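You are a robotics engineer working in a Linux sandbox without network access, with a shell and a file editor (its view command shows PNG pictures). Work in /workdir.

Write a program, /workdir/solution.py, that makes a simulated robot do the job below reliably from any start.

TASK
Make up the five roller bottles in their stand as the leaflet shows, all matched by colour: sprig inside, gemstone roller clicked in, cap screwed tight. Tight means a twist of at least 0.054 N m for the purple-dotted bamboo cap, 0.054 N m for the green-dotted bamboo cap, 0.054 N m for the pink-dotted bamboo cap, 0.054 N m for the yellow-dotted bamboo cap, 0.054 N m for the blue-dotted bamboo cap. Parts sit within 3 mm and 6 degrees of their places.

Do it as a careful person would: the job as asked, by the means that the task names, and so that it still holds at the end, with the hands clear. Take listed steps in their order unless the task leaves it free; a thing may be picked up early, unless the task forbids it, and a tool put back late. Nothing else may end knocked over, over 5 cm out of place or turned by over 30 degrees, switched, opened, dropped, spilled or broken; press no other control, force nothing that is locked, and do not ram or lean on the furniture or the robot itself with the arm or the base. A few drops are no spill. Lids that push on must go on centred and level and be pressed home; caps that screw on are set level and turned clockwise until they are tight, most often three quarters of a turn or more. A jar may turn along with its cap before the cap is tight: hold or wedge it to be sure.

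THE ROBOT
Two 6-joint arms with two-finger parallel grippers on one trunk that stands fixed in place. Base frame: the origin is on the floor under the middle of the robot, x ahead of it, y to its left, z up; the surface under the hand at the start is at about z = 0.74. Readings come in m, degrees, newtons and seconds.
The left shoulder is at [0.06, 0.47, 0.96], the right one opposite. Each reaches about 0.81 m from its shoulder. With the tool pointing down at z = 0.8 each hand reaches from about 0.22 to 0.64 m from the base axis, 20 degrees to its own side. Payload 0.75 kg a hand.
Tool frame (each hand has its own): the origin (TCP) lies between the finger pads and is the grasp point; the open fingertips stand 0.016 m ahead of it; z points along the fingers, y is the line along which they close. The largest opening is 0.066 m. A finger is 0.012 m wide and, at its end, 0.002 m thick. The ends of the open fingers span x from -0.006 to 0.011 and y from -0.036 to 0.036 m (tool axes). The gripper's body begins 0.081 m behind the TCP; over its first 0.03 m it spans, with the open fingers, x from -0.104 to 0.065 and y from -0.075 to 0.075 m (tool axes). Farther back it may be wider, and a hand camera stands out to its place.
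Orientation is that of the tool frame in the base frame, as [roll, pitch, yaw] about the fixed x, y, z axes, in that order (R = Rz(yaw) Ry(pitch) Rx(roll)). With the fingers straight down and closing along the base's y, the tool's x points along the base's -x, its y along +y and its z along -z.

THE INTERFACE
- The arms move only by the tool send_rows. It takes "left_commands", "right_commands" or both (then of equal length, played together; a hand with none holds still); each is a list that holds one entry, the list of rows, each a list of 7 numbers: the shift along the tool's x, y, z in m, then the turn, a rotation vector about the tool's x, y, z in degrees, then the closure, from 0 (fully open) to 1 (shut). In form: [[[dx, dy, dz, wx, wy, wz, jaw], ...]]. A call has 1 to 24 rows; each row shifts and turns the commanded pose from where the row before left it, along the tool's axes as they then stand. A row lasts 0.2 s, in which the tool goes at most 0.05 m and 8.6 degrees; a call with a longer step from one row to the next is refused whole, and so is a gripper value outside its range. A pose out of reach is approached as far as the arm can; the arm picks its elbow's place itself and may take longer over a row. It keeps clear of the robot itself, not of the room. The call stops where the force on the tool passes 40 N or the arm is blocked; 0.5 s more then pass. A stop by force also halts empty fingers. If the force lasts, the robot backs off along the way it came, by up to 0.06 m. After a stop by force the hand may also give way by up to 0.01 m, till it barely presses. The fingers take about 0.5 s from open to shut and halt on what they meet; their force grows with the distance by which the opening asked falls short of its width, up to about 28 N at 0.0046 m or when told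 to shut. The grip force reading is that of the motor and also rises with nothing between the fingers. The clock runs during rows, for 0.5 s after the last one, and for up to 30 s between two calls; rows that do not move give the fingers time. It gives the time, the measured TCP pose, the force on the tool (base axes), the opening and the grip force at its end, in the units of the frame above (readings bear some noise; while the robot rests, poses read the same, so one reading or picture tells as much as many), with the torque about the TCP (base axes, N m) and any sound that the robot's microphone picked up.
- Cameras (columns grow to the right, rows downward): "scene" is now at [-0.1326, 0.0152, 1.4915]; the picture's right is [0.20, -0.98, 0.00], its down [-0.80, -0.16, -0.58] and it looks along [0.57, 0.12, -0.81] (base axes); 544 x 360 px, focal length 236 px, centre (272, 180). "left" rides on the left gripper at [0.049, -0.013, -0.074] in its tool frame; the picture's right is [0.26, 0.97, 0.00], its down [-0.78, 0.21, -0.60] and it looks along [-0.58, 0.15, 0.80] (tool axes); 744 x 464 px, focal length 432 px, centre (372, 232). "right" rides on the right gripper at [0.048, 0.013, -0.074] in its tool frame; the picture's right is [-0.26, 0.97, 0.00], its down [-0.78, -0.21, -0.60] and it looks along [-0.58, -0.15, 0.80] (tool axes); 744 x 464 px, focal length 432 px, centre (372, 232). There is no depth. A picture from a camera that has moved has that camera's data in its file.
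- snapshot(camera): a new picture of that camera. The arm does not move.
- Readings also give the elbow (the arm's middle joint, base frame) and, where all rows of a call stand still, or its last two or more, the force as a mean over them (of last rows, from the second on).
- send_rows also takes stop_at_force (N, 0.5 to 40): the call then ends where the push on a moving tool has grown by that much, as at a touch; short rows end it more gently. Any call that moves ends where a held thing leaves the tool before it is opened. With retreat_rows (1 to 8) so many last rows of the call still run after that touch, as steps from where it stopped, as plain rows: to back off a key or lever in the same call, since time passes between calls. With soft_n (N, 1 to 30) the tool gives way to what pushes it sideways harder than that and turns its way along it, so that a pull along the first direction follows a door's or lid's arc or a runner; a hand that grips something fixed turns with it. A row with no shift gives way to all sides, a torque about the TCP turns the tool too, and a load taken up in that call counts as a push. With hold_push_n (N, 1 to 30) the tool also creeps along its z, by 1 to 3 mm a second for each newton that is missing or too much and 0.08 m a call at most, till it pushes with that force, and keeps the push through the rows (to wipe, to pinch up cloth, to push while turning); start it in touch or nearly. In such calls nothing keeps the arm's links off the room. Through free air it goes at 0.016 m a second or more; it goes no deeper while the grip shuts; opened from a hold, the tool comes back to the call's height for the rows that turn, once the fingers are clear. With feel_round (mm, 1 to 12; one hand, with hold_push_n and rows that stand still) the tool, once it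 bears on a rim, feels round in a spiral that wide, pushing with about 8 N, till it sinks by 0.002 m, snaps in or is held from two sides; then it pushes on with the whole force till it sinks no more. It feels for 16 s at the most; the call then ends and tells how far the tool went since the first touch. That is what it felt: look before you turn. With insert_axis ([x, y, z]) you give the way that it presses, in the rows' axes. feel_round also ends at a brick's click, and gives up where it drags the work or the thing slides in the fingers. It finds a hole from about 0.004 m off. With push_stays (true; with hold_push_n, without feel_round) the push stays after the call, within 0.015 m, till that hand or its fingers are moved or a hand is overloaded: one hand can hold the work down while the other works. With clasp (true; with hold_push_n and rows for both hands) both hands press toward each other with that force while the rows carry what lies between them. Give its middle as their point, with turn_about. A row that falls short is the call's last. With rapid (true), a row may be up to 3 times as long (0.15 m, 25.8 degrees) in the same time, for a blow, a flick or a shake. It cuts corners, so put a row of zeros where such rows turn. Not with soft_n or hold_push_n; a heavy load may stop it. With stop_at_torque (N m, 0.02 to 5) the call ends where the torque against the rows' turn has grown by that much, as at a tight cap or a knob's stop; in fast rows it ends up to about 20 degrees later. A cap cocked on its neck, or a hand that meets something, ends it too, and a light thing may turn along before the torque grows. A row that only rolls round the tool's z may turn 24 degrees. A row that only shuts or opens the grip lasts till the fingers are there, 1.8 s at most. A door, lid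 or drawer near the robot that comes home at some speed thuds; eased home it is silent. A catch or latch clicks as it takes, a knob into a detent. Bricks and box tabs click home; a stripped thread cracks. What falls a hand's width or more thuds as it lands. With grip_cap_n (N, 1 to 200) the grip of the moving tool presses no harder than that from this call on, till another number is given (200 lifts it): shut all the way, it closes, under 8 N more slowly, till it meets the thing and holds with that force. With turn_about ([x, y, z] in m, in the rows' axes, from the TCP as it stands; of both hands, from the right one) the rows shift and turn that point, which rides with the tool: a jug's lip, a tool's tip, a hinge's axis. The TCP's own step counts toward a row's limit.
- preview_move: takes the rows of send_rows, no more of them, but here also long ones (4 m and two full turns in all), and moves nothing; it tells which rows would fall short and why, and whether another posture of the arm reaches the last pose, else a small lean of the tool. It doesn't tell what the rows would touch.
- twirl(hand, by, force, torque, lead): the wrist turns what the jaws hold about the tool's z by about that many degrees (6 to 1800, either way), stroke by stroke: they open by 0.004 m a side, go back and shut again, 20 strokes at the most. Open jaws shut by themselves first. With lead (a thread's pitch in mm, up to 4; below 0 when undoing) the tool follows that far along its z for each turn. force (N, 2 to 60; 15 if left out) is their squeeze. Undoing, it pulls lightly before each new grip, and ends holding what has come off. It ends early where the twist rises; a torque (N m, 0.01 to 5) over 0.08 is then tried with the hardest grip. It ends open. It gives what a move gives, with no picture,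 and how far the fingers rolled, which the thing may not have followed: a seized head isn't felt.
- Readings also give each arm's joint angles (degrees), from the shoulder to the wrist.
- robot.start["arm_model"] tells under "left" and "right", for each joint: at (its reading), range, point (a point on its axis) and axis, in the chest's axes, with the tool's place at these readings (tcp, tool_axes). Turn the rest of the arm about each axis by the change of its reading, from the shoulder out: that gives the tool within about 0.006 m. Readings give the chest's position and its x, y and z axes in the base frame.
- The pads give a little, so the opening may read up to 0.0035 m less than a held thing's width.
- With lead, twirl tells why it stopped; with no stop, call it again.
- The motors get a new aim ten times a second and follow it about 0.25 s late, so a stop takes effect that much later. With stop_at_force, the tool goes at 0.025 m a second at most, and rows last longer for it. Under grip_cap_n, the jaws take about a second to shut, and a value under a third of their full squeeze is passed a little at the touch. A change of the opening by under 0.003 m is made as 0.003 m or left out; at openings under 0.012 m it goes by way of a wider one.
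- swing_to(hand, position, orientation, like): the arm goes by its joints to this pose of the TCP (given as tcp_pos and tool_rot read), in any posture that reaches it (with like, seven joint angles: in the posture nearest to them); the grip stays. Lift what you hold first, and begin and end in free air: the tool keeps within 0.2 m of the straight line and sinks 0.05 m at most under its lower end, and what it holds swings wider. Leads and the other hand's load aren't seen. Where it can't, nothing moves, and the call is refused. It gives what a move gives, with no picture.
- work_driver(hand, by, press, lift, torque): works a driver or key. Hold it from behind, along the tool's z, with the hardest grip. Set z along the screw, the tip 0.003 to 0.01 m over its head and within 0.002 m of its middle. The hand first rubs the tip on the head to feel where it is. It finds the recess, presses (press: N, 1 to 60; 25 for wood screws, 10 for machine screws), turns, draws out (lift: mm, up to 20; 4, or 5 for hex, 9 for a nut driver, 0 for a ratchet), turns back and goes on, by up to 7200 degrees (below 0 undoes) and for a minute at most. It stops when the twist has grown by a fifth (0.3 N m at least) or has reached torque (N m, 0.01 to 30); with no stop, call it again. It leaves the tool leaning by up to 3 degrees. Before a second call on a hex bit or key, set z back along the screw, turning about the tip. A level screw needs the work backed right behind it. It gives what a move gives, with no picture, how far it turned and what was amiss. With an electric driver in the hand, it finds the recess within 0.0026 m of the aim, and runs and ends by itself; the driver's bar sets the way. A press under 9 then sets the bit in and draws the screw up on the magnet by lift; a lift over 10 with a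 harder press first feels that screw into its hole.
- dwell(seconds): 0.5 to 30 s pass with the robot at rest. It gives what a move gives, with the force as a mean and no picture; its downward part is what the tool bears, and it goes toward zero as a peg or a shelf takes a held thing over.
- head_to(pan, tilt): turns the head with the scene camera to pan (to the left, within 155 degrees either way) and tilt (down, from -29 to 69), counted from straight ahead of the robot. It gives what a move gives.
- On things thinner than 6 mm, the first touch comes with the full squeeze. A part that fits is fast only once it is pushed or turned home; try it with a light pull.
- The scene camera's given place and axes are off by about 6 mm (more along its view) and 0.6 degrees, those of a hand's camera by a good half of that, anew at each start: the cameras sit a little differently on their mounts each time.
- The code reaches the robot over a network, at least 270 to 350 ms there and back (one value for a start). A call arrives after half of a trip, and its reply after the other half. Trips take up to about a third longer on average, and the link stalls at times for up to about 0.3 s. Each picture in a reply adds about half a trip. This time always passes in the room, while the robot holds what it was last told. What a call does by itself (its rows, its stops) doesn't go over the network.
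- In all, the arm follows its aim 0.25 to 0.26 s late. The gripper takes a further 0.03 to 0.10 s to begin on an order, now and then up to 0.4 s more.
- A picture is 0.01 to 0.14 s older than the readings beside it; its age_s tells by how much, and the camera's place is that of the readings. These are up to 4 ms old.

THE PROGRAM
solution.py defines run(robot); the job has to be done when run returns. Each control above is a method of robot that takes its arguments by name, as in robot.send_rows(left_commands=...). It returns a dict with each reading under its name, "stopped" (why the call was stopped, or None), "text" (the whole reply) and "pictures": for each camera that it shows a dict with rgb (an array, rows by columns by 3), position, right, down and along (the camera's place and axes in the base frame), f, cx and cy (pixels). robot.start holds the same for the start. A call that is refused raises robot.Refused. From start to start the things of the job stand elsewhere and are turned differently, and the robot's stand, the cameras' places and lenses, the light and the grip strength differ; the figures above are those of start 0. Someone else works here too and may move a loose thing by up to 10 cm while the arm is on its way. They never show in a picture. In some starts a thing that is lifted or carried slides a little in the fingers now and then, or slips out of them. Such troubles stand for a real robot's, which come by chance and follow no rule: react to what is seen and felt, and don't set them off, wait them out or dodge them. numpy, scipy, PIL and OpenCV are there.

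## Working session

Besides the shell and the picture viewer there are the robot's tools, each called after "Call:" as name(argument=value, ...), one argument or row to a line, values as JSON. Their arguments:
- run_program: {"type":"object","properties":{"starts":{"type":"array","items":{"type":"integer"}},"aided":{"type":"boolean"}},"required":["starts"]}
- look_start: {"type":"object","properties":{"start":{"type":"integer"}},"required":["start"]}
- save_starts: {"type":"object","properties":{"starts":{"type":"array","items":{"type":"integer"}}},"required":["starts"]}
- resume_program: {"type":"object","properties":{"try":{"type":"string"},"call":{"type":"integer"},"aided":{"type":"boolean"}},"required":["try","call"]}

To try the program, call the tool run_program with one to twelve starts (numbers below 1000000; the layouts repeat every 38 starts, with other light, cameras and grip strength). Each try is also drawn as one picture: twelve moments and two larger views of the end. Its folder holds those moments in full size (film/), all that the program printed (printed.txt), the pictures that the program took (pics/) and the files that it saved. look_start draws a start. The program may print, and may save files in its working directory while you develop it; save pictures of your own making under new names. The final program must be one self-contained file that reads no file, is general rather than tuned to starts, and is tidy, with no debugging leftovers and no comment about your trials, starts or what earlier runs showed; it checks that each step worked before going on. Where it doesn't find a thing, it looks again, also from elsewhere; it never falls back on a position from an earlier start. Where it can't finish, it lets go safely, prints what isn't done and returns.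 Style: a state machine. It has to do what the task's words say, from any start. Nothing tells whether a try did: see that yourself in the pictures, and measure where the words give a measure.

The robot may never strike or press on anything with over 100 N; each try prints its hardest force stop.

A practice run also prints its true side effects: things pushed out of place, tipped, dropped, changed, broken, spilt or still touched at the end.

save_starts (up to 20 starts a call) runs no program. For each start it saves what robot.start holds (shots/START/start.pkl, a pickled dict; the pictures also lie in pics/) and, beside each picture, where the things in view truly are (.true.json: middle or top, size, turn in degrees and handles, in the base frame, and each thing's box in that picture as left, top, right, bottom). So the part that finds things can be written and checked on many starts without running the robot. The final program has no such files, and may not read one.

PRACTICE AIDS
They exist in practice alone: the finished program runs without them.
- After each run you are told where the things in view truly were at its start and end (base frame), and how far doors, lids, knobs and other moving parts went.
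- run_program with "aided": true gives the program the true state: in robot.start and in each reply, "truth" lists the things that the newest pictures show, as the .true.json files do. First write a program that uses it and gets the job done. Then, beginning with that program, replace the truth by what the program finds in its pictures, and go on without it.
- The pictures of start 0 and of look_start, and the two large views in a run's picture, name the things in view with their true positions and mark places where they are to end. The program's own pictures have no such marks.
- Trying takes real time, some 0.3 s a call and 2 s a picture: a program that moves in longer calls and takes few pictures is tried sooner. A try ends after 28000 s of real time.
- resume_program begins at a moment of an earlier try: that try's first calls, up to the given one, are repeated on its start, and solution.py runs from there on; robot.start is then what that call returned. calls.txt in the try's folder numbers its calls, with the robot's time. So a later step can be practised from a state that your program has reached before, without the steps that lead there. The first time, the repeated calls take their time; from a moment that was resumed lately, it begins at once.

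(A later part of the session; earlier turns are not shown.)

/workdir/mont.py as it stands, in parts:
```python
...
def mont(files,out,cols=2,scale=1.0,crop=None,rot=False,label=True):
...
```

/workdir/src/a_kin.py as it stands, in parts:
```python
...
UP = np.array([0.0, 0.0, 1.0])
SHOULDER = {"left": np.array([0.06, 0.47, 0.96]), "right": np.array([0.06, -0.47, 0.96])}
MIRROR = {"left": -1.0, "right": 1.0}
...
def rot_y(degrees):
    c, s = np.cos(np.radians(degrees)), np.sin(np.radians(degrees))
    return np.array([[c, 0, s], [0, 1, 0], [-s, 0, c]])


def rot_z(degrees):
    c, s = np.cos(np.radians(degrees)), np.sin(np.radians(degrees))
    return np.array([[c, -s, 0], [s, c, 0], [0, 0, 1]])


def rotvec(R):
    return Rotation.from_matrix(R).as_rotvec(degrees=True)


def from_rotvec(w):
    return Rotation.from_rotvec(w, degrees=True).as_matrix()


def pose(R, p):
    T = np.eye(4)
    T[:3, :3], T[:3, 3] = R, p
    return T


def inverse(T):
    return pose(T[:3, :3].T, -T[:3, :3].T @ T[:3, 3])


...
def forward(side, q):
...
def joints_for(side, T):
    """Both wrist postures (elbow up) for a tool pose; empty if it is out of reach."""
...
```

Call:
run_program(
  starts=[0,10,33],
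  aided=true,
)

```text
start 0: the program ran to its end; ended at 253 s after 139 calls; force stops 0; side effects: none; picture: runs/006_start0/film.png
truly, at the start (base frame, m): lavender roller bottle middle [0.364, 0.353, 0.784], turned 82.0 degrees; rosemary roller bottle middle [0.614, 0.228, 0.784], turned 82.0 degrees; heather roller bottle middle [0.529, 0.145, 0.793], turned 61.0 degrees; goldenrod roller bottle middle [0.408, 0.192, 0.793], turned 128.0 degrees; goldenrod sprig middle [0.35, 0.265, 0.78], turned -90.0 degrees; cornflower roller bottle middle [0.561, 0.19, 0.793], turned 174.0 degrees; amethyst roller ball middle [0.594, -0.289, 0.747], turned -38.0 degrees; purple-dotted bamboo cap middle [0.482, -0.181, 0.761], turned -63.0 degrees; green-dotted bamboo cap middle [0.492, -0.277, 0.761], turned 45.0 degrees; pink-dotted bamboo cap middle [0.408, -0.273, 0.761], turned -25.0 degrees; yellow-dotted bamboo cap middle [0.547, -0.211, 0.761], turned 98.0 degrees; blue-dotted bamboo cap middle [0.39, -0.175, 0.761], turned -153.0 degrees; roller bottle stand middle [0.465, -0.015, 0.763], turned -90.0 degrees; blue work board middle [0.425, -0.015, 0.753], turned -90.0 degrees; candle cup middle [0.53, 0.445, 0.766], turned -90.0 degrees; candle cup middle [0.61, 0.445, 0.766], turned -90.0 degrees
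truly, at the end (base frame, m): lavender roller bottle middle [0.364, 0.353, 0.784], turned 82.0 degrees; rosemary roller bottle middle [0.614, 0.228, 0.784], turned 82.0 degrees; heather roller bottle middle [0.529, 0.145, 0.793], turned 61.0 degrees; goldenrod roller bottle middle [0.408, 0.192, 0.793], turned 128.0 degrees; cornflower roller bottle middle [0.561, 0.19, 0.793], turned 174.0 degrees; amethyst roller ball middle [0.594, -0.289, 0.747], turned -38.0 degrees; purple-dotted bamboo cap middle [0.482, -0.181, 0.761], turned -63.0 degrees; jade roller ball middle [0.335, -0.063, 0.756], turned 136.0 degrees; green-dotted bamboo cap middle [0.492, -0.277, 0.761], turned 45.0 degrees; pink-dotted bamboo cap middle [0.408, -0.273, 0.761], turned -25.0 degrees; citrine roller ball middle [0.322, -0.178, 0.756], turned -151.0 degrees; yellow-dotted bamboo cap middle [0.547, -0.211, 0.761], turned 98.0 degrees; lapis roller ball middle [0.264, -0.026, 0.747], turned -128.0 degrees; blue-dotted bamboo cap middle [0.39, -0.175, 0.761], turned -153.0 degrees; candle cup middle [0.53, 0.445, 0.766], turned -90.0 degrees; drip dish middle [0.53, 0.52, 0.756], turned -90.0 degrees
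 0.06  0.96 -0.36 -0.15  0.34 -0.09]
left [ 56.  21.  94.  -0.  65. -17.] err [-0.4  2.1  0.6] [ 0.07 -0.45  0.6  -0.42 -0.26  0.35]
left [49. 22. 76. -0. 78.  5.] err [-1.1 -0.5  1.1] [ 0.18 -0.1  -0.04 -0.1   0.15 -0.05]
left [57. 20. 96.  2. 68. 11.] err [ 1.5  0.5 -5.9] [-0.03  1.06 -0.4  -0.39  0.16 -0.05]
left [ 39.   4. 119.  -4.  54.  19.] err [-1.5 -1.6 -3.1] [ 0.41  0.52  0.   -0.1  -0.11  0.37]
left [ 44.  46.  43.  -3. 104.  -4.] err [ 0.4 -0.1  0.7] [ 0.    0.27 -0.61 -0.09  0.45  0.13]
left [ 44.  22.  84.  -1.  72. -35.] err [ 1.9  0.9 -7.6] [-0.17  1.42 -0.79 -0.16  0.72  0.35]
left [59. 28. 77. -2. 73. 15.] err [1.  1.3 1.7] [-0.05 -0.09 -0.18 -0.31  0.44 -0.09]
left [55. 45. 50. -0. 97. -4.] err [2.4 0.4 1.3] [-0.1   0.43 -1.03 -0.38  0.73  0.29]
left [ 55.  31.  79.  12.  57. -25.] err [  0.5   1.8 -10.4] [ 0.04  1.16 -0.18 -0.65  0.19  0.57]
left [ 54.  46.  53. -13. 101. -27.] err [-2.  -0.9  2.7] [ 0.24 -0.2  -0.12  0.02  0.41  0.14]
left [64. 34. 56.  1. 88. -4.] err [ -0.    0.5 -13.2] [ 0.1   1.84 -0.7  -0.31  0.88 -0.13]
left [ 31.  21.  85.  -6.  81. -42.] err [-0.9  0.6 -7.3] [-0.12  0.77  0.29  0.26 -0.23  0.03]
left [53.  9. 99.  2. 77. 62.] err [ 1.   0.9 -3.7] [ 0.    0.67 -0.15 -0.42  0.23 -0.06]
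left [ 24.  27.  79.  13.  89. -17.] err [-1.   0.6  1.5] [-0.06 -0.65  0.7   0.08 -0.5  -0.09]
left [35. 21. 86.  1. 86. 29.] err [ 1.5 -1.  -5.2] [-0.15  1.09 -0.57  0.28  0.17 -0.52]
left [46. 24. 77.  2. 76. 11.] err [-2.   1.   2.7] [ 0.14 -0.43  0.15 -0.13  0.43  0.15]
left [ 50.  22.  77.  -7.  66. 128.] err [ 0.   1.2 -9.9] [-0.08  1.05  0.03 -0.01  0.28 -0.23]
left [ 54.   6. 104.  -0.  51. 145.] err [ 1.1 -0.2 -3.7] [ 0.03  0.89 -0.66 -0.36  0.75  0.05]
left [ 56.  17.  91. -27.  43. -88.] err [-1.6  2.3  0.5] [ 0.11 -0.36  0.35 -0.19  0.45  0.5 ]
left [ 52.  -3. 123. -27.  19. -66.] err [-0.5 -0.3 -2.4] [ 0.16  0.37 -0.22  0.1   0.54 -0.94]
left [  37.    2.  115.  -17.   18. -126.] err [-4.   0.7  0.5] [ 0.23 -0.62  0.51  0.23  0.4  -0.09]
left [ 39.  16.  88.  -7.  48. -94.] err [-1.7  1.7  1.3] [ 0.08 -0.47  0.44 -0.35  0.12 -0.2 ]
left [ 56.  41.  44.  -5.  72. 140.] err [-0.9 -0.2  0.1] [ 0.15  0.25 -0.53 -0.23  0.6  -0.03]
left [  53.   17.   92.  -10.   28. -133.] err [ -2.2  -1.5 -10.2] [ 0.44  0.89  0.28 -1.11 -0.14  1.13]
left [ 62.  32.  68.   7.  50. 114.] err [-0.9  1.3 -0.2] [ 0.19 -0.23  0.35 -0.67  0.02  0.06]
left [ 35.  24.  85.  -6.  47. -84.] err [-2.6 -2.1 -8.9] [ 0.33  0.94 -0.04  0.05  0.19  0.37]

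start 10: the program ran to its end; ended at 282 s after 142 calls; force stops 0; side effects: none; picture: runs/006_start10/film.png
truly, at the start (base frame, m): lavender roller bottle middle [0.462, 0.314, 0.793], turned 164.0 degrees; rosemary roller bottle middle [0.582, 0.405, 0.752], turned -178.0 degrees; heather roller bottle middle [0.61, 0.154, 0.793], turned 153.0 degrees; goldenrod roller bottle middle [0.483, 0.202, 0.793], turned 109.0 degrees; cornflower roller bottle middle [0.57, 0.255, 0.793], turned -66.0 degrees; amethyst roller ball middle [0.375, -0.016, 0.756], turned -141.0 degrees; purple-dotted bamboo cap middle [0.56, -0.13, 0.764], turned -90.0 degrees; jade roller ball middle [0.375, -0.268, 0.756], turned -150.0 degrees; green-dotted bamboo cap middle [0.57, -0.304, 0.751], turned -105.0 degrees; rose quartz roller ball middle [0.3, -0.145, 0.747], turned -127.0 degrees; pink-dotted bamboo cap middle [0.458, -0.195, 0.761], turned 25.0 degrees; yellow-dotted bamboo cap middle [0.605, -0.149, 0.76], turned -56.0 degrees; blue-dotted bamboo cap middle [0.487, -0.115, 0.761], turned -6.0 degrees; blue work board middle [0.475, 0.035, 0.753], turned -90.0 degrees; roller bottle stand middle [0.515, 0.035, 0.763], turned -90.0 degrees; candle cup middle [0.58, 0.495, 0.766], turned -90.0 degrees
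truly, at the end (base frame, m): lavender roller bottle middle [0.462, 0.314, 0.793], turned 164.0 degrees; lavender sprig middle [0.4, 0.279, 0.78], turned -90.0 degrees; rosemary roller bottle middle [0.582, 0.405, 0.752], turned -178.0 degrees; heather roller bottle middle [0.61, 0.154, 0.793], turned 153.0 degrees; heather sprig middle [0.4, 0.243, 0.78], turned -90.0 degrees; goldenrod roller bottle middle [0.483, 0.202, 0.793], turned 109.0 degrees; cornflower roller bottle middle [0.57, 0.255, 0.793], turned -66.0 degrees; cornflower sprig middle [0.4, 0.207, 0.78], turned -90.0 degrees; purple-dotted bamboo cap middle [0.56, -0.13, 0.764], turned -90.0 degrees; jade roller ball middle [0.375, -0.268, 0.756], turned -150.0 degrees; green-dotted bamboo cap middle [0.57, -0.304, 0.751], turned -105.0 degrees; rose quartz roller ball middle [0.3, -0.145, 0.747], turned -127.0 degrees; pink-dotted bamboo cap middle [0.458, -0.195, 0.761], turned 25.0 degrees; yellow-dotted bamboo cap middle [0.605, -0.149, 0.76], turned -56.0 degrees; lapis roller ball middle [0.553, -0.324, 0.747], turned 131.0 degrees; blue-dotted bamboo cap middle [0.487, -0.115, 0.761], turned -6.0 degrees
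18 -0.19 -0.33]
left [ 52.  53.  35.  11. 108.  36.] err [0.7 0.6 0.5] [ 0.16  0.13 -0.42 -0.73  0.35  0.09]
left [35. 24. 74.  1. 83. 46.] err [-0.5 -2.9 -6.7] [ 0.39  1.26 -0.71 -0.18  0.51  0.29]
left [ 29.  26.  83.  -6.  94. -28.] err [ 2.7 -1.9  2.7] [ 0.03  0.1  -0.85  0.07  0.23 -0.07]
left [ 42.  49.  32.   1. 102.   0.] err [ 1.5  0.4 -2.1] [ 0.03  1.11 -1.69 -0.48  1.04 -0.26]
left [ 32.   7.  97.  -1.  78. -23.] err [-0.4 -2.3 -2.4] [ 0.33  0.72 -0.48 -0.02  0.46  0.57]
left [ 24.  25.  88.  -2.  71. -71.] err [-2.6  1.4  1.4] [-0.03 -0.57  0.65  0.    0.01  0.1 ]
left [ 49.  48.  49.  13. 104.  26.] err [-0.1  1.7 -0.6] [ 0.18 -0.18  0.39 -0.77 -0.03 -0.11]
left [58. 34. 63.  0. 79. 50.] err [  0.9  -0.9 -12.3] [ 0.12  1.84 -0.89 -0.41  0.45 -0.14]
left [45. 18. 87. -0. 67. 11.] err [ 1.2  2.2 -8.9] [-0.17  0.99  0.15 -0.35 -0.09  0.23]
left [41. 23. 78.  1. 80. -1.] err [-0.6  2.3  0.2] [ 0.05 -0.5   0.74 -0.48 -0.37  0.11]
left [ 45.  44.  52.   0.  88. -34.] err [ 1.4  3.3 -1. ] [-0.21 -0.13  0.44 -0.4  -0.1   0.07]
left [ 39.   5. 115.  -4.  43. -43.] err [-1.4 -0.8 -3.2] [ 0.42  0.47 -0.04 -0.58  0.16  0.75]
left [ 43.  34.  67.  -9.  98. -25.] err [-0.3  0.5  1.6] [ 0.04 -0.3   0.19 -0.12 -0.03 -0.18]
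left [ 25.  20.  95.   2.  79. -44.] err [ 1.   3.2 -4.3] [-0.31  0.75 -0.16 -0.38  0.17  0.13]
left [34. 31. 65. 10. 97. 77.] err [0.7 1.5 1.5] [-0.04 -0.11 -0.15 -0.39  0.23 -0.12]
left [64. 34. 68. -1. 60. 57.] err [-2.6  4.3 -0.5] [ 0.23 -0.69  1.18 -0.62  0.07  0.32]
left [ 41.  29.  75.   3.  42. 143.] err [ -0.2   1.5 -12.9] [-0.03  1.32 -0.32 -0.32  0.74 -0.1 ]
left [  34.   31.   75.   24.   32. -156.] err [-1.  -0.4  2. ] [ 0.11 -0.15 -0.26 -0.56  0.55  0.36]
left [  28.    2.  112.    1.   23. -139.] err [ 0.8 -0.6 -6.2] [ 0.01  0.88 -0.18  0.04  0.06 -0.36]
left [  28.   31.   75.    3.   58. -124.] err [-1.4  2.2  2.2] [ 0.   -0.45  0.28 -0.44  0.38 -0.07]
left [ 39.  17. 107.  27.  19.  81.] err [-0.   0.2 -7.2] [-0.07  0.95 -0.39 -0.28  0.54 -0.37]
left [ 50.  33.  76. -21.  44. -60.] err [-1.2  2.3 -1.5] [ 0.08 -0.14  0.45 -0.51  0.26  0.55]
left [  47.   47.   38.   -1.   80. -123.] err [-1.  -1.  -1.2] [ 0.34  0.39 -0.55 -0.66  0.45  0.09]
left [26. 13. 96. 30. 46. 80.] err [-0.1 -1.7 -6.3] [ 0.25  0.91 -0.36 -0.38  0.25 -0.28]
left [  38.   34.   67.    4.   54. -154.] err [-1.7  1.4 -0.7] [ 0.11 -0.27  0.5  -0.41  0.08  0.57]
left [ 20. -11. 133.  38.  31.  42.] err [ 1.5 -3.8 -0.9] [ 0.64  0.71 -0.61 -0.43 -0.19  0.3 ]

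start 33: the program ran to its end; ended at 245 s after 138 calls; force stops 0; side effects: none; picture: runs/006_start33/film.png
truly, at the start (base frame, m): lavender roller bottle middle [0.461, 0.16, 0.784], turned 149.0 degrees; rosemary roller bottle middle [0.484, 0.078, 0.793], turned 93.0 degrees; heather roller bottle middle [0.51, -0.05, 0.793], turned -88.0 degrees; goldenrod roller bottle middle [0.46, -0.006, 0.793], turned -25.0 degrees; cornflower roller bottle middle [0.52, 0.005, 0.793], turned -66.0 degrees; amethyst roller ball middle [0.267, -0.066, 0.747], turned -158.0 degrees; purple-dotted bamboo cap middle [0.544, -0.403, 0.761], turned -58.0 degrees; jade roller ball middle [0.399, -0.257, 0.756], turned -73.0 degrees; green-dotted bamboo cap middle [0.482, -0.51, 0.761], turned -21.0 degrees; pink-dotted bamboo cap middle [0.425, -0.459, 0.761], turned -66.0 degrees; citrine roller ball middle [0.393, -0.102, 0.756], turned -12.0 degrees; yellow-dotted bamboo cap middle [0.495, -0.436, 0.761], turned 3.0 degrees; blue-dotted bamboo cap middle [0.406, -0.36, 0.761], turned -56.0 degrees; roller bottle stand middle [0.465, -0.215, 0.763], turned -90.0 degrees; blue work board middle [0.425, -0.215, 0.753], turned -90.0 degrees; candle cup middle [0.53, 0.245, 0.766], turned -90.0 degrees
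truly, at the end (base frame, m): lavender roller bottle middle [0.461, 0.16, 0.784], turned 149.0 degrees; rosemary roller bottle middle [0.484, 0.078, 0.793], turned 93.0 degrees; rosemary sprig middle [0.35, -0.079, 0.78], turned -90.0 degrees; heather roller bottle middle [0.51, -0.05, 0.793], turned -88.0 degrees; heather sprig middle [0.35, -0.007, 0.78], turned -90.0 degrees; goldenrod roller bottle middle [0.46, -0.006, 0.793], turned -25.0 degrees; cornflower roller bottle middle [0.52, 0.005, 0.793], turned -66.0 degrees; cornflower sprig middle [0.35, -0.043, 0.78], turned -90.0 degrees; amethyst roller ball middle [0.267, -0.066, 0.747], turned -158.0 degrees; purple-dotted bamboo cap middle [0.544, -0.403, 0.761], turned -58.0 degrees; jade roller ball middle [0.399, -0.257, 0.756], turned -73.0 degrees; green-dotted bamboo cap middle [0.482, -0.51, 0.761], turned -21.0 degrees; rose quartz roller ball middle [0.3, -0.227, 0.756], turned 121.0 degrees; pink-dotted bamboo cap middle [0.425, -0.459, 0.761], turned -66.0 degrees; citrine roller ball middle [0.393, -0.102, 0.756], turned -12.0 degrees; yellow-dotted bamboo cap middle [0.495, -0.436, 0.761], turned 3.0 degrees
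-0.51  0.02  0.39  0.07]
left [ 58.  29.  80.   2.  66. -16.] err [-1.3 -0.5 -7.9] [ 0.27  1.26 -0.62 -0.3   0.6   0.53]
left [71. 43. 58. -3. 59. 10.] err [-1.5  1.2  1.4] [ 0.13 -0.26  0.15 -0.09  0.39 -0.43]
left [60. 47. 36. -1. 96.  3.] err [1.6 0.5 2. ] [-0.13  0.02 -0.42 -0.11  0.24 -0.1 ]
left [ 68.  45.  41.  -6.  85. -13.] err [ -0.1   0.1 -12.5] [ 0.06  1.38 -0.28 -0.15  0.21 -0.01]
left [66. 41. 59.  2. 59. 24.] err [  0.7   0.6 -12.5] [ 0.06  1.64 -0.92 -0.49  0.75 -0.26]
left [62. 26. 74. -1. 84. 43.] err [ 2.5 -1.7 -7.1] [-0.07  1.09 -0.38 -0.22 -0.33 -0.44]
left [ 43.  37.  58.  11.  74. -61.] err [0.6 0.2 2.6] [-0.08 -0.04 -0.41  0.06  0.4  -0.1 ]
left [61. 31. 62. -0. 84. 28.] err [ 1.7 -2.4 -9.4] [-0.08  1.45 -0.69  0.11 -0.04 -0.11]
left [61. 39. 64.  6. 93. 38.] err [ 3.1 -1.1  3.1] [-0.12  0.03 -0.77 -0.34  0.29 -0.08]
left [63. 36. 57. -8. 99. -8.] err [  1.2   0.6 -11.2] [-0.19  1.54 -0.35  0.08  0.27  0.4 ]
left [ 72.  40.  49. -11.  82.  51.] err [-0.4  1.1  1.2] [ 0.04 -0.19  0.11 -0.1   0.24 -0.07]
left [ 57.  24.  76.   3.  72. -21.] err [ 1.3 -1.2 -7.2] [ 0.02  1.13 -0.49 -0.18  0.1   0.28]
left [ 57.  52.  40.  -0. 105. -29.] err [ 0.1 -1.9  3.2] [ 0.11  0.2  -1.06 -0.01  0.56 -0.06]
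left [66. 38. 50. -0. 91. 56.] err [  2.   -0.5 -10.6] [-0.13  1.68 -0.97 -0.14  0.59 -0.57]
left [65. 21. 84. -9. 60. 23.] err [-0.2 -0.8 -8.3] [ 0.07  1.07 -0.2  -0.02  0.03 -0.07]
left [63. 39. 61. -0. 72. -6.] err [-0.2  0.2  2. ] [ 0.16 -0.38  0.32 -0.44 -0.23  0.28]
left [ 55.  47.  45.  25.  53. 101.] err [-1.3  0.2  1.5] [ 0.11 -0.05 -0.34 -0.36  0.61  0.18]
left [  52.   48.   49.    1.   43. -127.] err [-0.5 -1.2 -0.8] [ 0.13  0.29 -0.45 -0.19  0.25  0.33]
left [  65.   39.   63.  -16.   48. -116.] err [ -0.2  -0.3 -12.9] [ 0.09  1.29 -0.14 -0.31 -0.11 -0.17]
left [  49.   48.   39.    8.   46. -150.] err [2.8 1.6 0.6] [-0.15  0.4  -0.96 -0.6   0.7   0.61]
left [  53.   29.   69.   -6.   60. -105.] err [  2.   -0.4 -10.5] [-0.11  1.29 -0.35 -0.1  -0.06 -0.13]
left [63. 51. 33.  3. 77. 93.] err [3.2 1.1 1.8] [-0.14  0.61 -1.55 -0.52  1.09 -0.04]
left [ 49.  40.  50. -12.  65. -76.] err [  0.8  -2.2 -13.3] [-0.04  1.96 -1.41  0.46  0.77 -0.3 ]
left [  40.   49.   41.   14.   72. -145.] err [ 1.2 -1.6  2. ] [ 0.05  1.01 -2.32 -0.11  1.42  0.3 ]
left [ 55.  31.  72. -30.  35. -85.] err [  2.1  -2.1 -14. ] [-0.09  1.8  -1.01  0.68  0.43 -1.03]
left [  58.   46.   47.    2.   59. -146.] err [2.7 0.5 1. ] [-0.13  0.42 -1.03 -0.38  0.71  0.02]
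```

```bash
cd /workdir; ls -la --time-style=full-iso runs/006_start*/log.pkl; python3 -c "
from mont import *
import pickle
o,log=pickle.load(open('runs/006_start10/log.pkl','rb'))
print(log[1].keys(), log[1]['text'])
ims=[l['pictures'][l['side']]['rgb'][:,:,::-1] for l in log]
mont([ims[i] for i in (1,5,12,23,27,33,40,52,57)],'v/m.png',3,0.85)
"
```

```text
-rw-r--r-- 1 agent agent 63183739 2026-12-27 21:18:00.888074210 +0000 runs/006_start0/log.pkl
-rw-r--r-- 1 agent agent 63179953 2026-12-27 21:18:16.396074864 +0000 runs/006_start10/log.pkl
-rw-r--r-- 1 agent agent 63183964 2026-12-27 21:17:59.288074142 +0000 runs/006_start33/log.pkl
dict_keys(['stopped', 'text', 'taken', 'truth', 'pictures', 'cmd', 'side', 'reading']) taken
```

View /workdir/v/m.png

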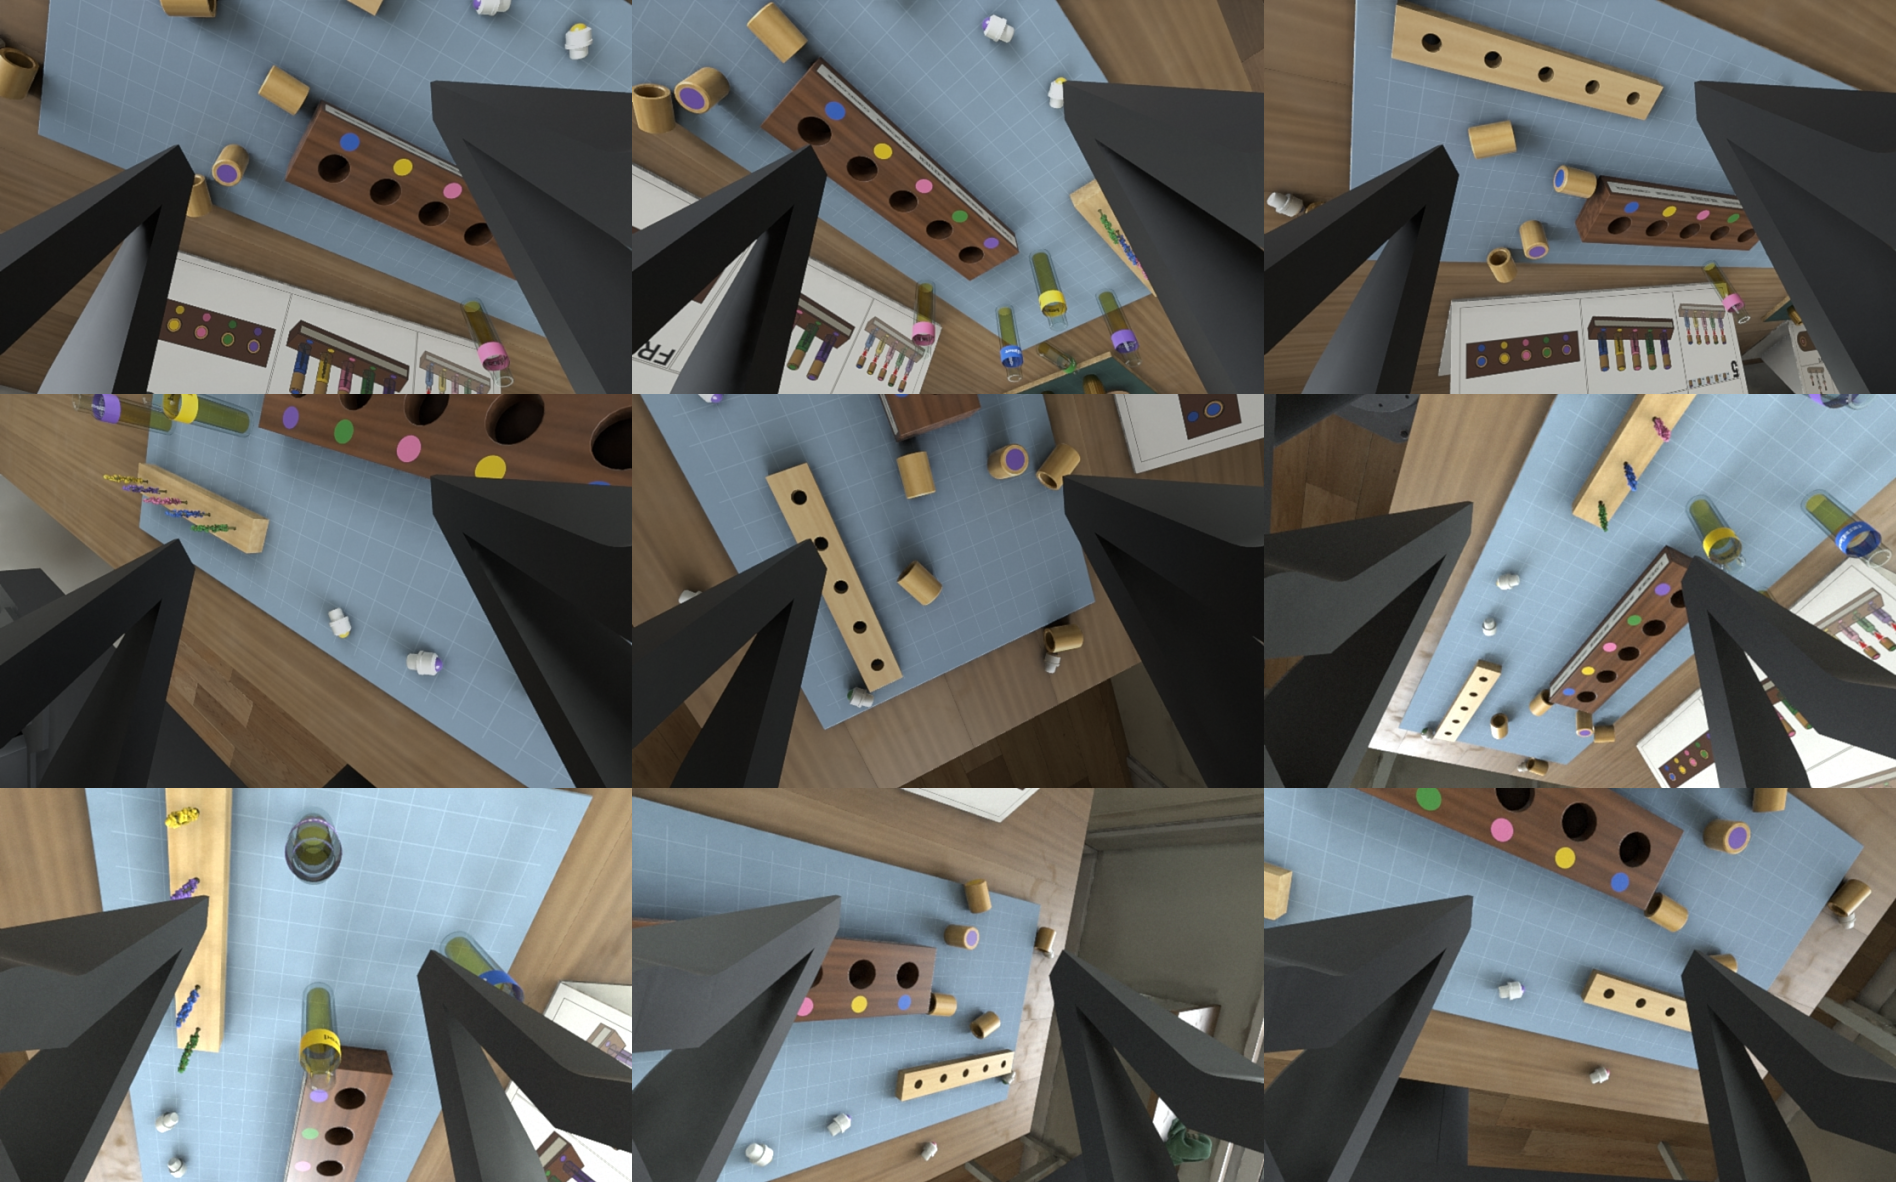

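```bash
cd /workdir; cat > t1.py <<'E'
import sys,pickle,time;sys.path.insert(0,'src')
from a_kin import *
from mont import mont
from scipy.optimize import least_squares
def campose(p): 
    R=np.array([p['right'],p['down'],p['along']]).T
    u,_,v=np.linalg.svd(R);return pose(u@v,p['position'])
def ridges(rgb):
    f=rgb.astype(np.float32)
    sm=cv2.GaussianBlur(f,(0,0),1.5)+3
    blue=(np.log(sm[...,2]/sm[...,0])>0.15)&(sm[...,2]>60)&(sm[...,1]>sm[...,0])
    m=cv2.erode(blue.astype(np.uint8),np.ones((9,9),np.uint8))>0
    g=cv2.GaussianBlur(np.log(f[...,0]*0.5+f[...,1]*0.4+f[...,2]*0.1+5),(0,0),1.5)
    gx=cv2.Sobel(g,-1,1,0,scale=1/8);gy=cv2.Sobel(g,-1,0,1,scale=1/8)
    xx=cv2.Sobel(g,-1,2,0,scale=1/4);yy=cv2.Sobel(g,-1,0,2,scale=1/4);xy=cv2.Sobel(g,-1,1,1,scale=1/4)
    lam=(xx+yy)/2-np.sqrt(((xx-yy)/2)**2+xy**2)
    w=np.clip(-lam,0,0.02)*m
    c=cv2.GaussianBlur(-(xx-yy)/2*w,(0,0),2.5);s=cv2.GaussianBlur(-xy*w,(0,0),2.5)
    e=cv2.GaussianBlur(np.sqrt(((xx-yy)/2)**2+xy**2)*w,(0,0),2.5)+1e-12
    th=0.5*np.arctan2(s,c);nx,ny=np.cos(th),np.sin(th)
    cur=xx*nx*nx+2*xy*nx*ny+yy*ny*ny
    t=-(gx*nx+gy*ny)/np.minimum(cur,-1e-6)
    noise=np.median(np.abs(xy[m])) if m.any() else 1
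    ok=m&(cur<-4*noise)&(np.abs(t)<0.55)&(np.hypot(c,s)/e>0.75)
    v,u=np.nonzero(ok)
    return np.c_[u+t[ok]*nx[ok]+.5,v+t[ok]*ny[ok]+.5],np.c_[nx[ok],ny[ok]],blue
def gridpose(p,S=0.02):
    uv,n,blue=ridges(p['rgb'])
    if len(uv)<200: return None
    C=campose(p);R=C[:3,:3]
    d=np.c_[(uv-[p['cx'],p['cy']])/p['f'],np.ones(len(uv))]
    N=np.cross(d,np.c_[-n[:,1],n[:,0],0*n[:,0]]);N/=np.linalg.norm(N,axis=1)[:,None]
    for sg in (0.12,0.08,0.05,0.03,0.03,0.02,0.02):
        W=N@R.T;k=(np.abs(W[:,1])<np.abs(W[:,0])).astype(int);r=W[np.arange(len(W)),k]
        J=np.cross(W,np.eye(3)[k]);w=1/(1+(r/sg)**2)**2
        R=Rotation.from_rotvec(np.linalg.solve(J.T@(J*w[:,None])+1e-3*np.eye(3),-J.T@(w*r))).as_matrix()@R
    good=np.abs(r)<0.06
    d=d[good];k=1-k[good];n=n[good]
    D=d@R.T;a=D[np.arange(len(D)),k]/-D[:,2]
    h0=C[2,3]-0.749
    hs=h0+np.arange(-0.05,0.05,0.0005)
    E=np.exp(2j*np.pi*hs[:,None]*a[None,::2]/S);kk=k[::2]
    z0=E[:,kk==0].sum(1);z1=E[:,kk==1].sum(1)
    i=np.argmax(np.abs(z0)+np.abs(z1))
    c=np.array([-np.angle(z0[i])*S/2/np.pi,-np.angle(z1[i])*S/2/np.pi,hs[i]])
    for sg in (3,2,1.5,1,0.7,0.5,0.5):
        D=d@R.T;idx=np.arange(len(D))
        x=c[k]+c[2]*D[idx,k]/-D[:,2];line=np.round(x/S)*S
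        # plane normal through line & camera
        Np=np.zeros((len(D),3));Np[idx,k]=c[2];Np[:,2]=line-c[k]
        sc=p['f']/np.linalg.norm((Np@R)[:,:2],axis=1)
        r=(Np*D).sum(1)*sc
        J=np.zeros((len(D),6));J[:,:3]=np.cross(D,Np);J[idx,3+k]=-D[:,2];J[:,5]=D[idx,k];J*=sc[:,None]
        w=1/(1+(r/sg)**2)**2
        H=J.T@(J*w[:,None]);dx=np.linalg.solve(H+1e-3*np.eye(6),-J.T@(w*r))
        R=Rotation.from_rotvec(dx[:3]).as_matrix()@R;c=c+dx[3:]
    return R,c,(np.abs(r)<1).mean(),len(r),np.median(np.abs(r)),blue,d,r,n
if __name__=='__main__':
    o,log=pickle.load(open('runs/006_start10/log.pkl','rb'))
    out=[]
    for i in (1,5,12,23,27,33,40,52,57):
        l=log[i];p=l['pictures'][l['side']];t=time.time()
        R,c,fr,n,med,*_=gridpose(p);C=campose(p)
        print(i,rotvec(R@C[:3,:3].T).round(2),((c-C[:3,3]+[o[0]-0.04,o[1],0.749]+0.01)[:2]%0.02*1000-10).round(1),round((c[2]-C[2,3]+0.749)*1000,1),round(fr,2),n,round(med,2),round(time.time()-t,2))
        c[:2]+=np.round((C[:2,3]-[o[0]-0.04,o[1]]-c[:2])/0.02)*0.02
        X,Y=np.meshgrid(np.arange(0.17,-0.17,-0.0005),np.arange(0.35,-0.35,-0.0005),indexing='ij')
        P=(np.stack([X,Y,0*X],-1)-c)@R
        z=np.maximum(P[...,2],1e-3)
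        im=cv2.remap(p['rgb'][...,::-1],(P[...,0]/z*p['f']+p['cx']-.5).astype('f'),(P[...,1]/z*p['f']+p['cy']-.5).astype('f'),cv2.INTER_LINEAR)
        cv2.rectangle(im,(60,60),(1340,620),(0,0,255),1)
        out.append(im)
    mont([out[i] for i in (0,4,6,8)],'v/m.png',2,0.7)
E
python3 t1.py
```

```text
1 [-0.94  0.28 -2.99] [3.5 4. ] -2.1 0.98 3417 0.14 0.05
5 [-0.66  0.41 -2.9 ] [1.2 3.3] -1.9 0.96 2673 0.2 0.04
12 [-0.3   1.56 -2.42] [2.5 4.4] -1.6 0.97 1999 0.19 0.03
23 [ 0.11  2.45 -1.34] [-0.  -1.2] -7.3 0.93 2626 0.21 0.03
27 [ 0.06  1.32 -2.56] [ 6.7 -4.7] -4.8 0.98 2794 0.16 0.03
33 [ 1.32 -3.04 -0.29] [-5.5  0.2] 5.3 0.89 2213 0.25 0.03
40 [ 2.12 -2.77 -0.64] [-2.5  1. ] 7.7 0.9 4033 0.2 0.04
52 [ 1.24 -1.98 -0.43] [-2.9 -3.7] 8.5 0.94 1571 0.21 0.03
57 [-0.4  -4.46  0.74] [-8.6  3.1] 11.3 0.56 2549 0.76 0.03
```

View /workdir/v/m.png

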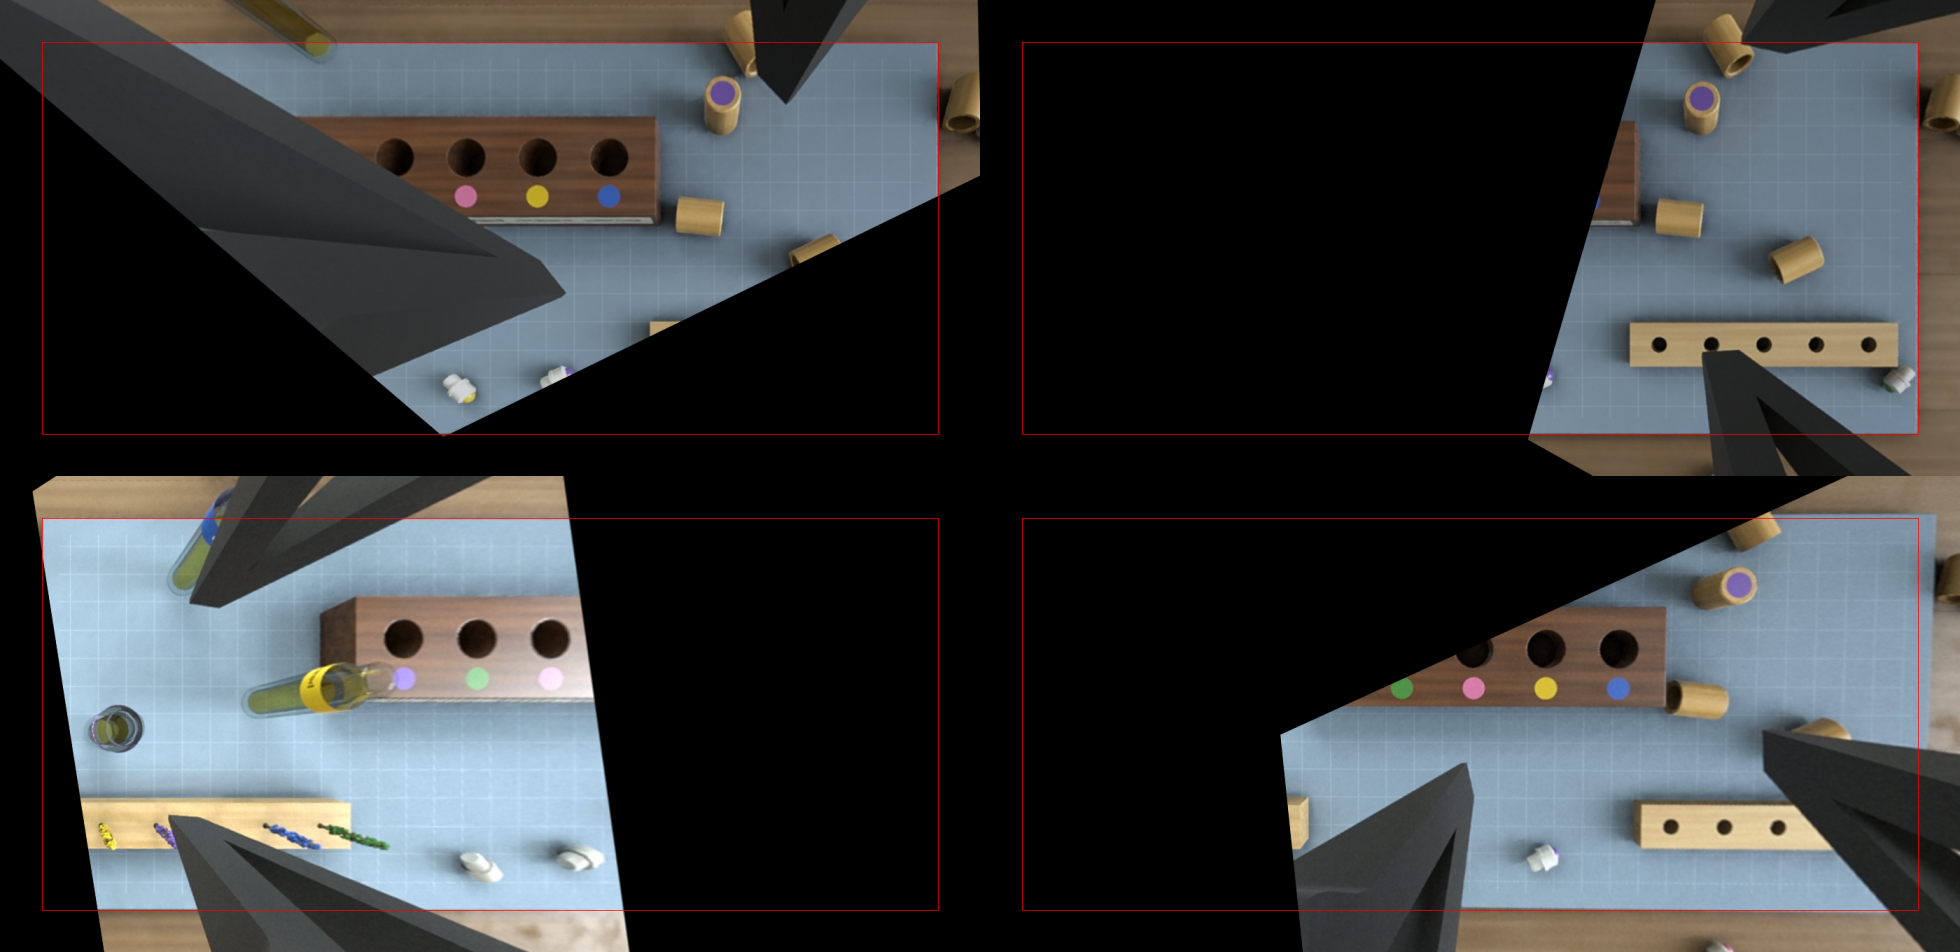

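```bash
cd /workdir; cat > t2.py <<'E'
from t1 import *
data={}
for s in (0,10,33):
    o,log=pickle.load(open(f'runs/006_start{s}/log.pkl','rb'))
    for side in('left','right'):
        L=[];prev=None
        for l in log:
            if l['side']!=side: continue
            p=l['pictures'][side];C=campose(p);r=l['reading']
            M=pose(Rotation.from_euler('xyz',r[side+'_tool_rot'],degrees=True).as_matrix(),r[side+'_tcp_pos'])
            g=gridpose(p)
            q=joints_for(side,M)[0];qc=joints_for(side,l['cmd'][side])[0]
            if g is None or g[2]<0.8: print('bad',s,side,g and g[2:5]);prev=q;continue
            R,c=g[:2];c=c+[o[0]-0.04,o[1],0.749]
            L.append(dict(C=C,M=M,T=pose(R,c),q=q,qc=qc,prev=prev,qr=np.delete(r[side+'_joint angles'],2),f=r[side+'_ft_force'],t=r[side+'_ft_torque']));prev=q
        data[s,side]=L
        X=np.array([inverse(l['M'])@l['C'] for l in L]);print(s,side,X.mean(0)[:3].round(4).tolist(),X.std(0)[:3].max())
pickle.dump(data,open('cal.pkl','wb'))
E
python3 t2.py
cat > t3.py <<'E'
from t1 import *
np.set_printoptions(precision=2,suppress=True,linewidth=170)
data=pickle.load(open('cal.pkl','rb'))
def grav(side,q):
    # gravity lever features for the joints
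    s=MIRROR[side];R1=rot_z(s*q[0]);R3=R1@rot_y(q[1]+q[2]);R4=R3@rot_z(s*q[3]);R5=R4@rot_y(q[4]);R=R5@rot_z(s*q[5])
    S=np.zeros(3);E=R1@rot_y(q[1])@[0.0595,0,0.3];W=E+R3[:,2]*0.3
    ax=[s*UP,R1[:,1],R1[:,1],s*R3[:,2],R4[:,1],s*R[:,2]];pt=[S,S,E,W,W,W]
    ms=[(0.8,E*0.7,1),(0.35,E+R3[:,2]*0.1,2),(0.45,E+R3[:,2]*0.25,3),(0.1,W+R[:,2]*0.04,4),(0.55,W+R[:,2]*0.1-R[:,0]*0.008,5)]
    return np.array([sum(np.dot(ax[j],np.cross(p-pt[j],[0,0,-9.81*m])) for m,p,k in ms if k>=j) for j in range(6)])
def fit(side,L,mode,show=False):
    X=np.mean([inverse(l['M'])@l['C'] for l in L],0);u,_,v=np.linalg.svd(X[:3,:3]);X[:3,:3]=u@v
    Q=np.array([joints_for(side,l['C']@inverse(X))[0] for l in L]);G=np.array([grav(side,q) for q in Q])
    F={'off':np.ones_like(Q),'grav':G,'sg':np.tanh(G/0.05),'gain':(Q-Q.mean(0))/57,'err':np.array([l['qc'] for l in L])-Q,
       'dir':np.array([np.sign(q-l['prev']) if l['prev'] is not None else 0*q for l,q in zip(L,Q)]),'sin':np.sin(np.radians(Q)),'cos':np.cos(np.radians(Q))}
    def res(x,raw=False):
        dX=pose(from_rotvec(x[:3]),x[3:6]/1000);B=pose(from_rotvec(x[6:9]),x[9:12]/1000)
        dq=sum(F[m]*x[12+6*i:18+6*i] for i,m in enumerate(mode));out=[]
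        for l,q,d in zip(L,Q,dq):
            P=forward(side,q+d)@dX@X
            P=pose(np.eye(3),SHOULDER[side])@B@pose(np.eye(3),-SHOULDER[side])@P
            e=(l['T'][:3,3]-P[:3,3])*1000;e[:2]=(e[:2]+10)%20-10
            out.append(np.r_[rotvec(l['T'][:3,:3]@P[:3,:3].T)*4,e])
        return np.array(out) if raw else np.r_[np.ravel(out),x[:3]*1,x[3:6]*0.2,x[6:9]*1,x[9:12]*0.2,x[12:]*0.1]
    x=np.zeros(12+6*len(mode))
    r0=least_squares(lambda x:np.r_[(res(x,True)*[1,1,1,0,0,1]).ravel(),x[:12]*2,x[12:]*.5],x,loss='soft_l1')
    r=least_squares(res,r0.x,loss='soft_l1');e=res(r.x,True)
    print(side,mode,'rms rot',e[:,:3].std(0)/4,'pos',e[:,3:].std(0),'med',np.median(np.abs(e),0))
    if show:
        print('  cam',r.x[:6],'base',r.x[6:12])
        for i,m in enumerate(mode): print('  ',m,r.x[12+6*i:18+6*i])
    return e,Q,G
if __name__=='__main__':
  for k,L in data.items():
    print(k,len(L))
    fit(k[1],L,['off'])
    fit(k[1],L,['off','grav','dir','gain'],True)
E
python3 t3.py
```

```text
bad 0 left (np.float64(0.7304542069992555), 1343, np.float64(0.411138628034151))
0 left [[0.2563, -0.7755, -0.577, 0.0485], [0.9666, 0.2056, 0.153, -0.0131], [-0.0, -0.597, 0.8023, -0.0738]] 0.0007559005613927618
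bad 0 right (np.float64(0.691771269177127), 1434, np.float64(0.5758007260900787))
0 right [[-0.2556, -0.7757, -0.577, 0.0485], [0.9668, -0.2048, -0.1529, 0.0131], [0.0005, -0.5969, 0.8023, -0.0738]] 0.0006770371579787696
bad 10 left (np.float64(0.5944741532976827), 3366, np.float64(0.706722006646749))
bad 10 left (np.float64(0.5621812475480581), 2549, np.float64(0.7555801096595627))
10 left [[0.2577, -0.7752, -0.5768, 0.0479], [0.9662, 0.2074, 0.153, -0.0129], [0.001, -0.5967, 0.8024, -0.0728]] 0.000942793290610696
10 right [[-0.2544, -0.7762, -0.5768, 0.0484], [0.9671, -0.2039, -0.1521, 0.0131], [0.0004, -0.5965, 0.8026, -0.0738]] 0.0009308582043487976
33 left [[0.2557, -0.7758, -0.5768, 0.0484], [0.9668, 0.2053, 0.1524, -0.0126], [0.0002, -0.5966, 0.8025, -0.0738]] 0.001016346696637013
33 right [[-0.2565, -0.7757, -0.5766, 0.0487], [0.9666, -0.2059, -0.1529, 0.0128], [-0.0001, -0.5966, 0.8026, -0.0738]] 0.000547696620212424
(0, 'left') 29
left ['off'] rms rot [0.09 0.11 0.05] pos [0.65 0.4  0.34] med [0.2  0.27 0.1  0.32 0.27 0.19]
left ['off', 'grav', 'dir', 'gain'] rms rot [0.08 0.11 0.04] pos [0.64 0.4  0.33] med [0.21 0.25 0.1  0.35 0.31 0.2 ]
  cam [ 0.11 -0.29  0.   -1.39  1.42  5.09] base [ 0.23 -0.12 -0.    1.87 -0.08  0.11]
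   off [ 0.38  0.06 -0.06 -1.08  0.27 -0.36]
   grav [ 0.   -0.02  0.06 -0.1   0.38  3.78]
   dir [ 0.01  0.    0.02  0.    0.01 -0.  ]
   gain [-0.09  0.12  0.1  -0.06  0.25 -0.04]
(0, 'right') 29
right ['off'] rms rot [0.16 0.15 0.05] pos [0.65 0.52 0.74] med [0.2  0.3  0.14 0.44 0.28 0.28]
right ['off', 'grav', 'dir', 'gain'] rms rot [0.12 0.09 0.08] pos [0.7  0.52 0.61] med [0.27 0.26 0.17 0.45 0.27 0.19]
  cam [ 0.42  0.43 -0.01  0.12  0.14 -4.25] base [-0.11  0.02  0.01 -5.3   2.63 -1.7 ]
   off [ 1.05 -0.7  -0.11 -3.33 -1.47 -0.7 ]
   grav [-0.    0.11 -0.02  2.3  -0.28 -2.57]
   dir [-0.02  0.02  0.01 -0.   -0.   -0.03]
   gain [-0.01 -0.5   0.08  1.23  0.01 -0.  ]
(10, 'left') 28
left ['off'] rms rot [0.08 0.11 0.04] pos [0.52 0.28 0.33] med [0.14 0.17 0.08 0.25 0.17 0.19]
left ['off', 'grav', 'dir', 'gain'] rms rot [0.06 0.09 0.04] pos [0.5  0.26 0.26] med [0.16 0.21 0.05 0.28 0.18 0.22]
  cam [-0.2  -0.08 -0.01  6.91 -2.52 -5.47] base [ 0.31  0.48 -0.01 -5.6  -4.09 -1.63]
   off [ 0.85 -0.69 -0.08 -3.18 -0.88  1.54]
   grav [-0.    0.05 -0.19  1.06  0.96 -1.34]
   dir [-0.01  0.   -0.02 -0.    0.01 -0.02]
   gain [ 0.07 -0.05  0.1   0.22  0.28  0.03]
(10, 'right') 30
right ['off'] rms rot [0.06 0.08 0.03] pos [0.42 0.26 0.2 ] med [0.14 0.22 0.08 0.27 0.15 0.11]
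right ['off', 'grav', 'dir', 'gain'] rms rot [0.06 0.07 0.03] pos [0.42 0.25 0.17] med [0.14 0.18 0.09 0.33 0.18 0.11]
  cam [-0.12 -0.21  0.03 -3.9   1.34  2.98] base [ 0.06 -0.01  0.    4.83  0.49  0.04]
   off [ 0.1  -0.44  0.35 -0.37  0.87  3.02]
   grav [-0.    0.04  0.    0.17  0.07  1.34]
   dir [-0.01 -0.    0.01  0.02  0.02  0.01]
   gain [ 0.02 -0.15  0.02 -0.05  0.07 -0.01]
(33, 'left') 30
left ['off'] rms rot [0.07 0.09 0.06] pos [0.5  0.34 0.44] med [0.16 0.25 0.17 0.3  0.2  0.23]
left ['off', 'grav', 'dir', 'gain'] rms rot [0.07 0.09 0.06] pos [0.49 0.33 0.4 ] med [0.14 0.21 0.19 0.31 0.21 0.24]
  cam [ 0.09  0.24 -0.02  4.77  3.27  1.54] base [ 0.28 -0.67 -0.01  3.48 -2.95  0.96]
   off [ 1.16  1.26 -0.48 -3.82  0.55  1.46]
   grav [ 0.   -0.09  0.22  0.25 -0.05  2.02]
   dir [ 0.   -0.02 -0.01 -0.   -0.   -0.02]
   gain [-0.01  0.36 -0.    0.04  0.   -0.  ]
(33, 'right') 30
right ['off'] rms rot [0.06 0.08 0.04] pos [0.44 0.37 0.26] med [0.16 0.16 0.11 0.24 0.25 0.22]
right ['off', 'grav', 'dir', 'gain'] rms rot [0.06 0.08 0.04] pos [0.44 0.35 0.25] med [0.15 0.17 0.08 0.29 0.2  0.22]
  cam [-0.06  0.28 -0.02 -1.97 -0.7   0.1 ] base [-0.24 -0.31  0.    6.88  1.88  0.18]
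   off [ 0.45 -0.76  0.9  -1.53  1.56 -1.99]
   grav [-0.    0.19 -0.19 -0.2   0.13 -0.14]
   dir [-0.    0.01  0.01 -0.    0.01  0.01]
   gain [-0.09 -1.11 -0.01  0.03  0.02 -0.02]
```

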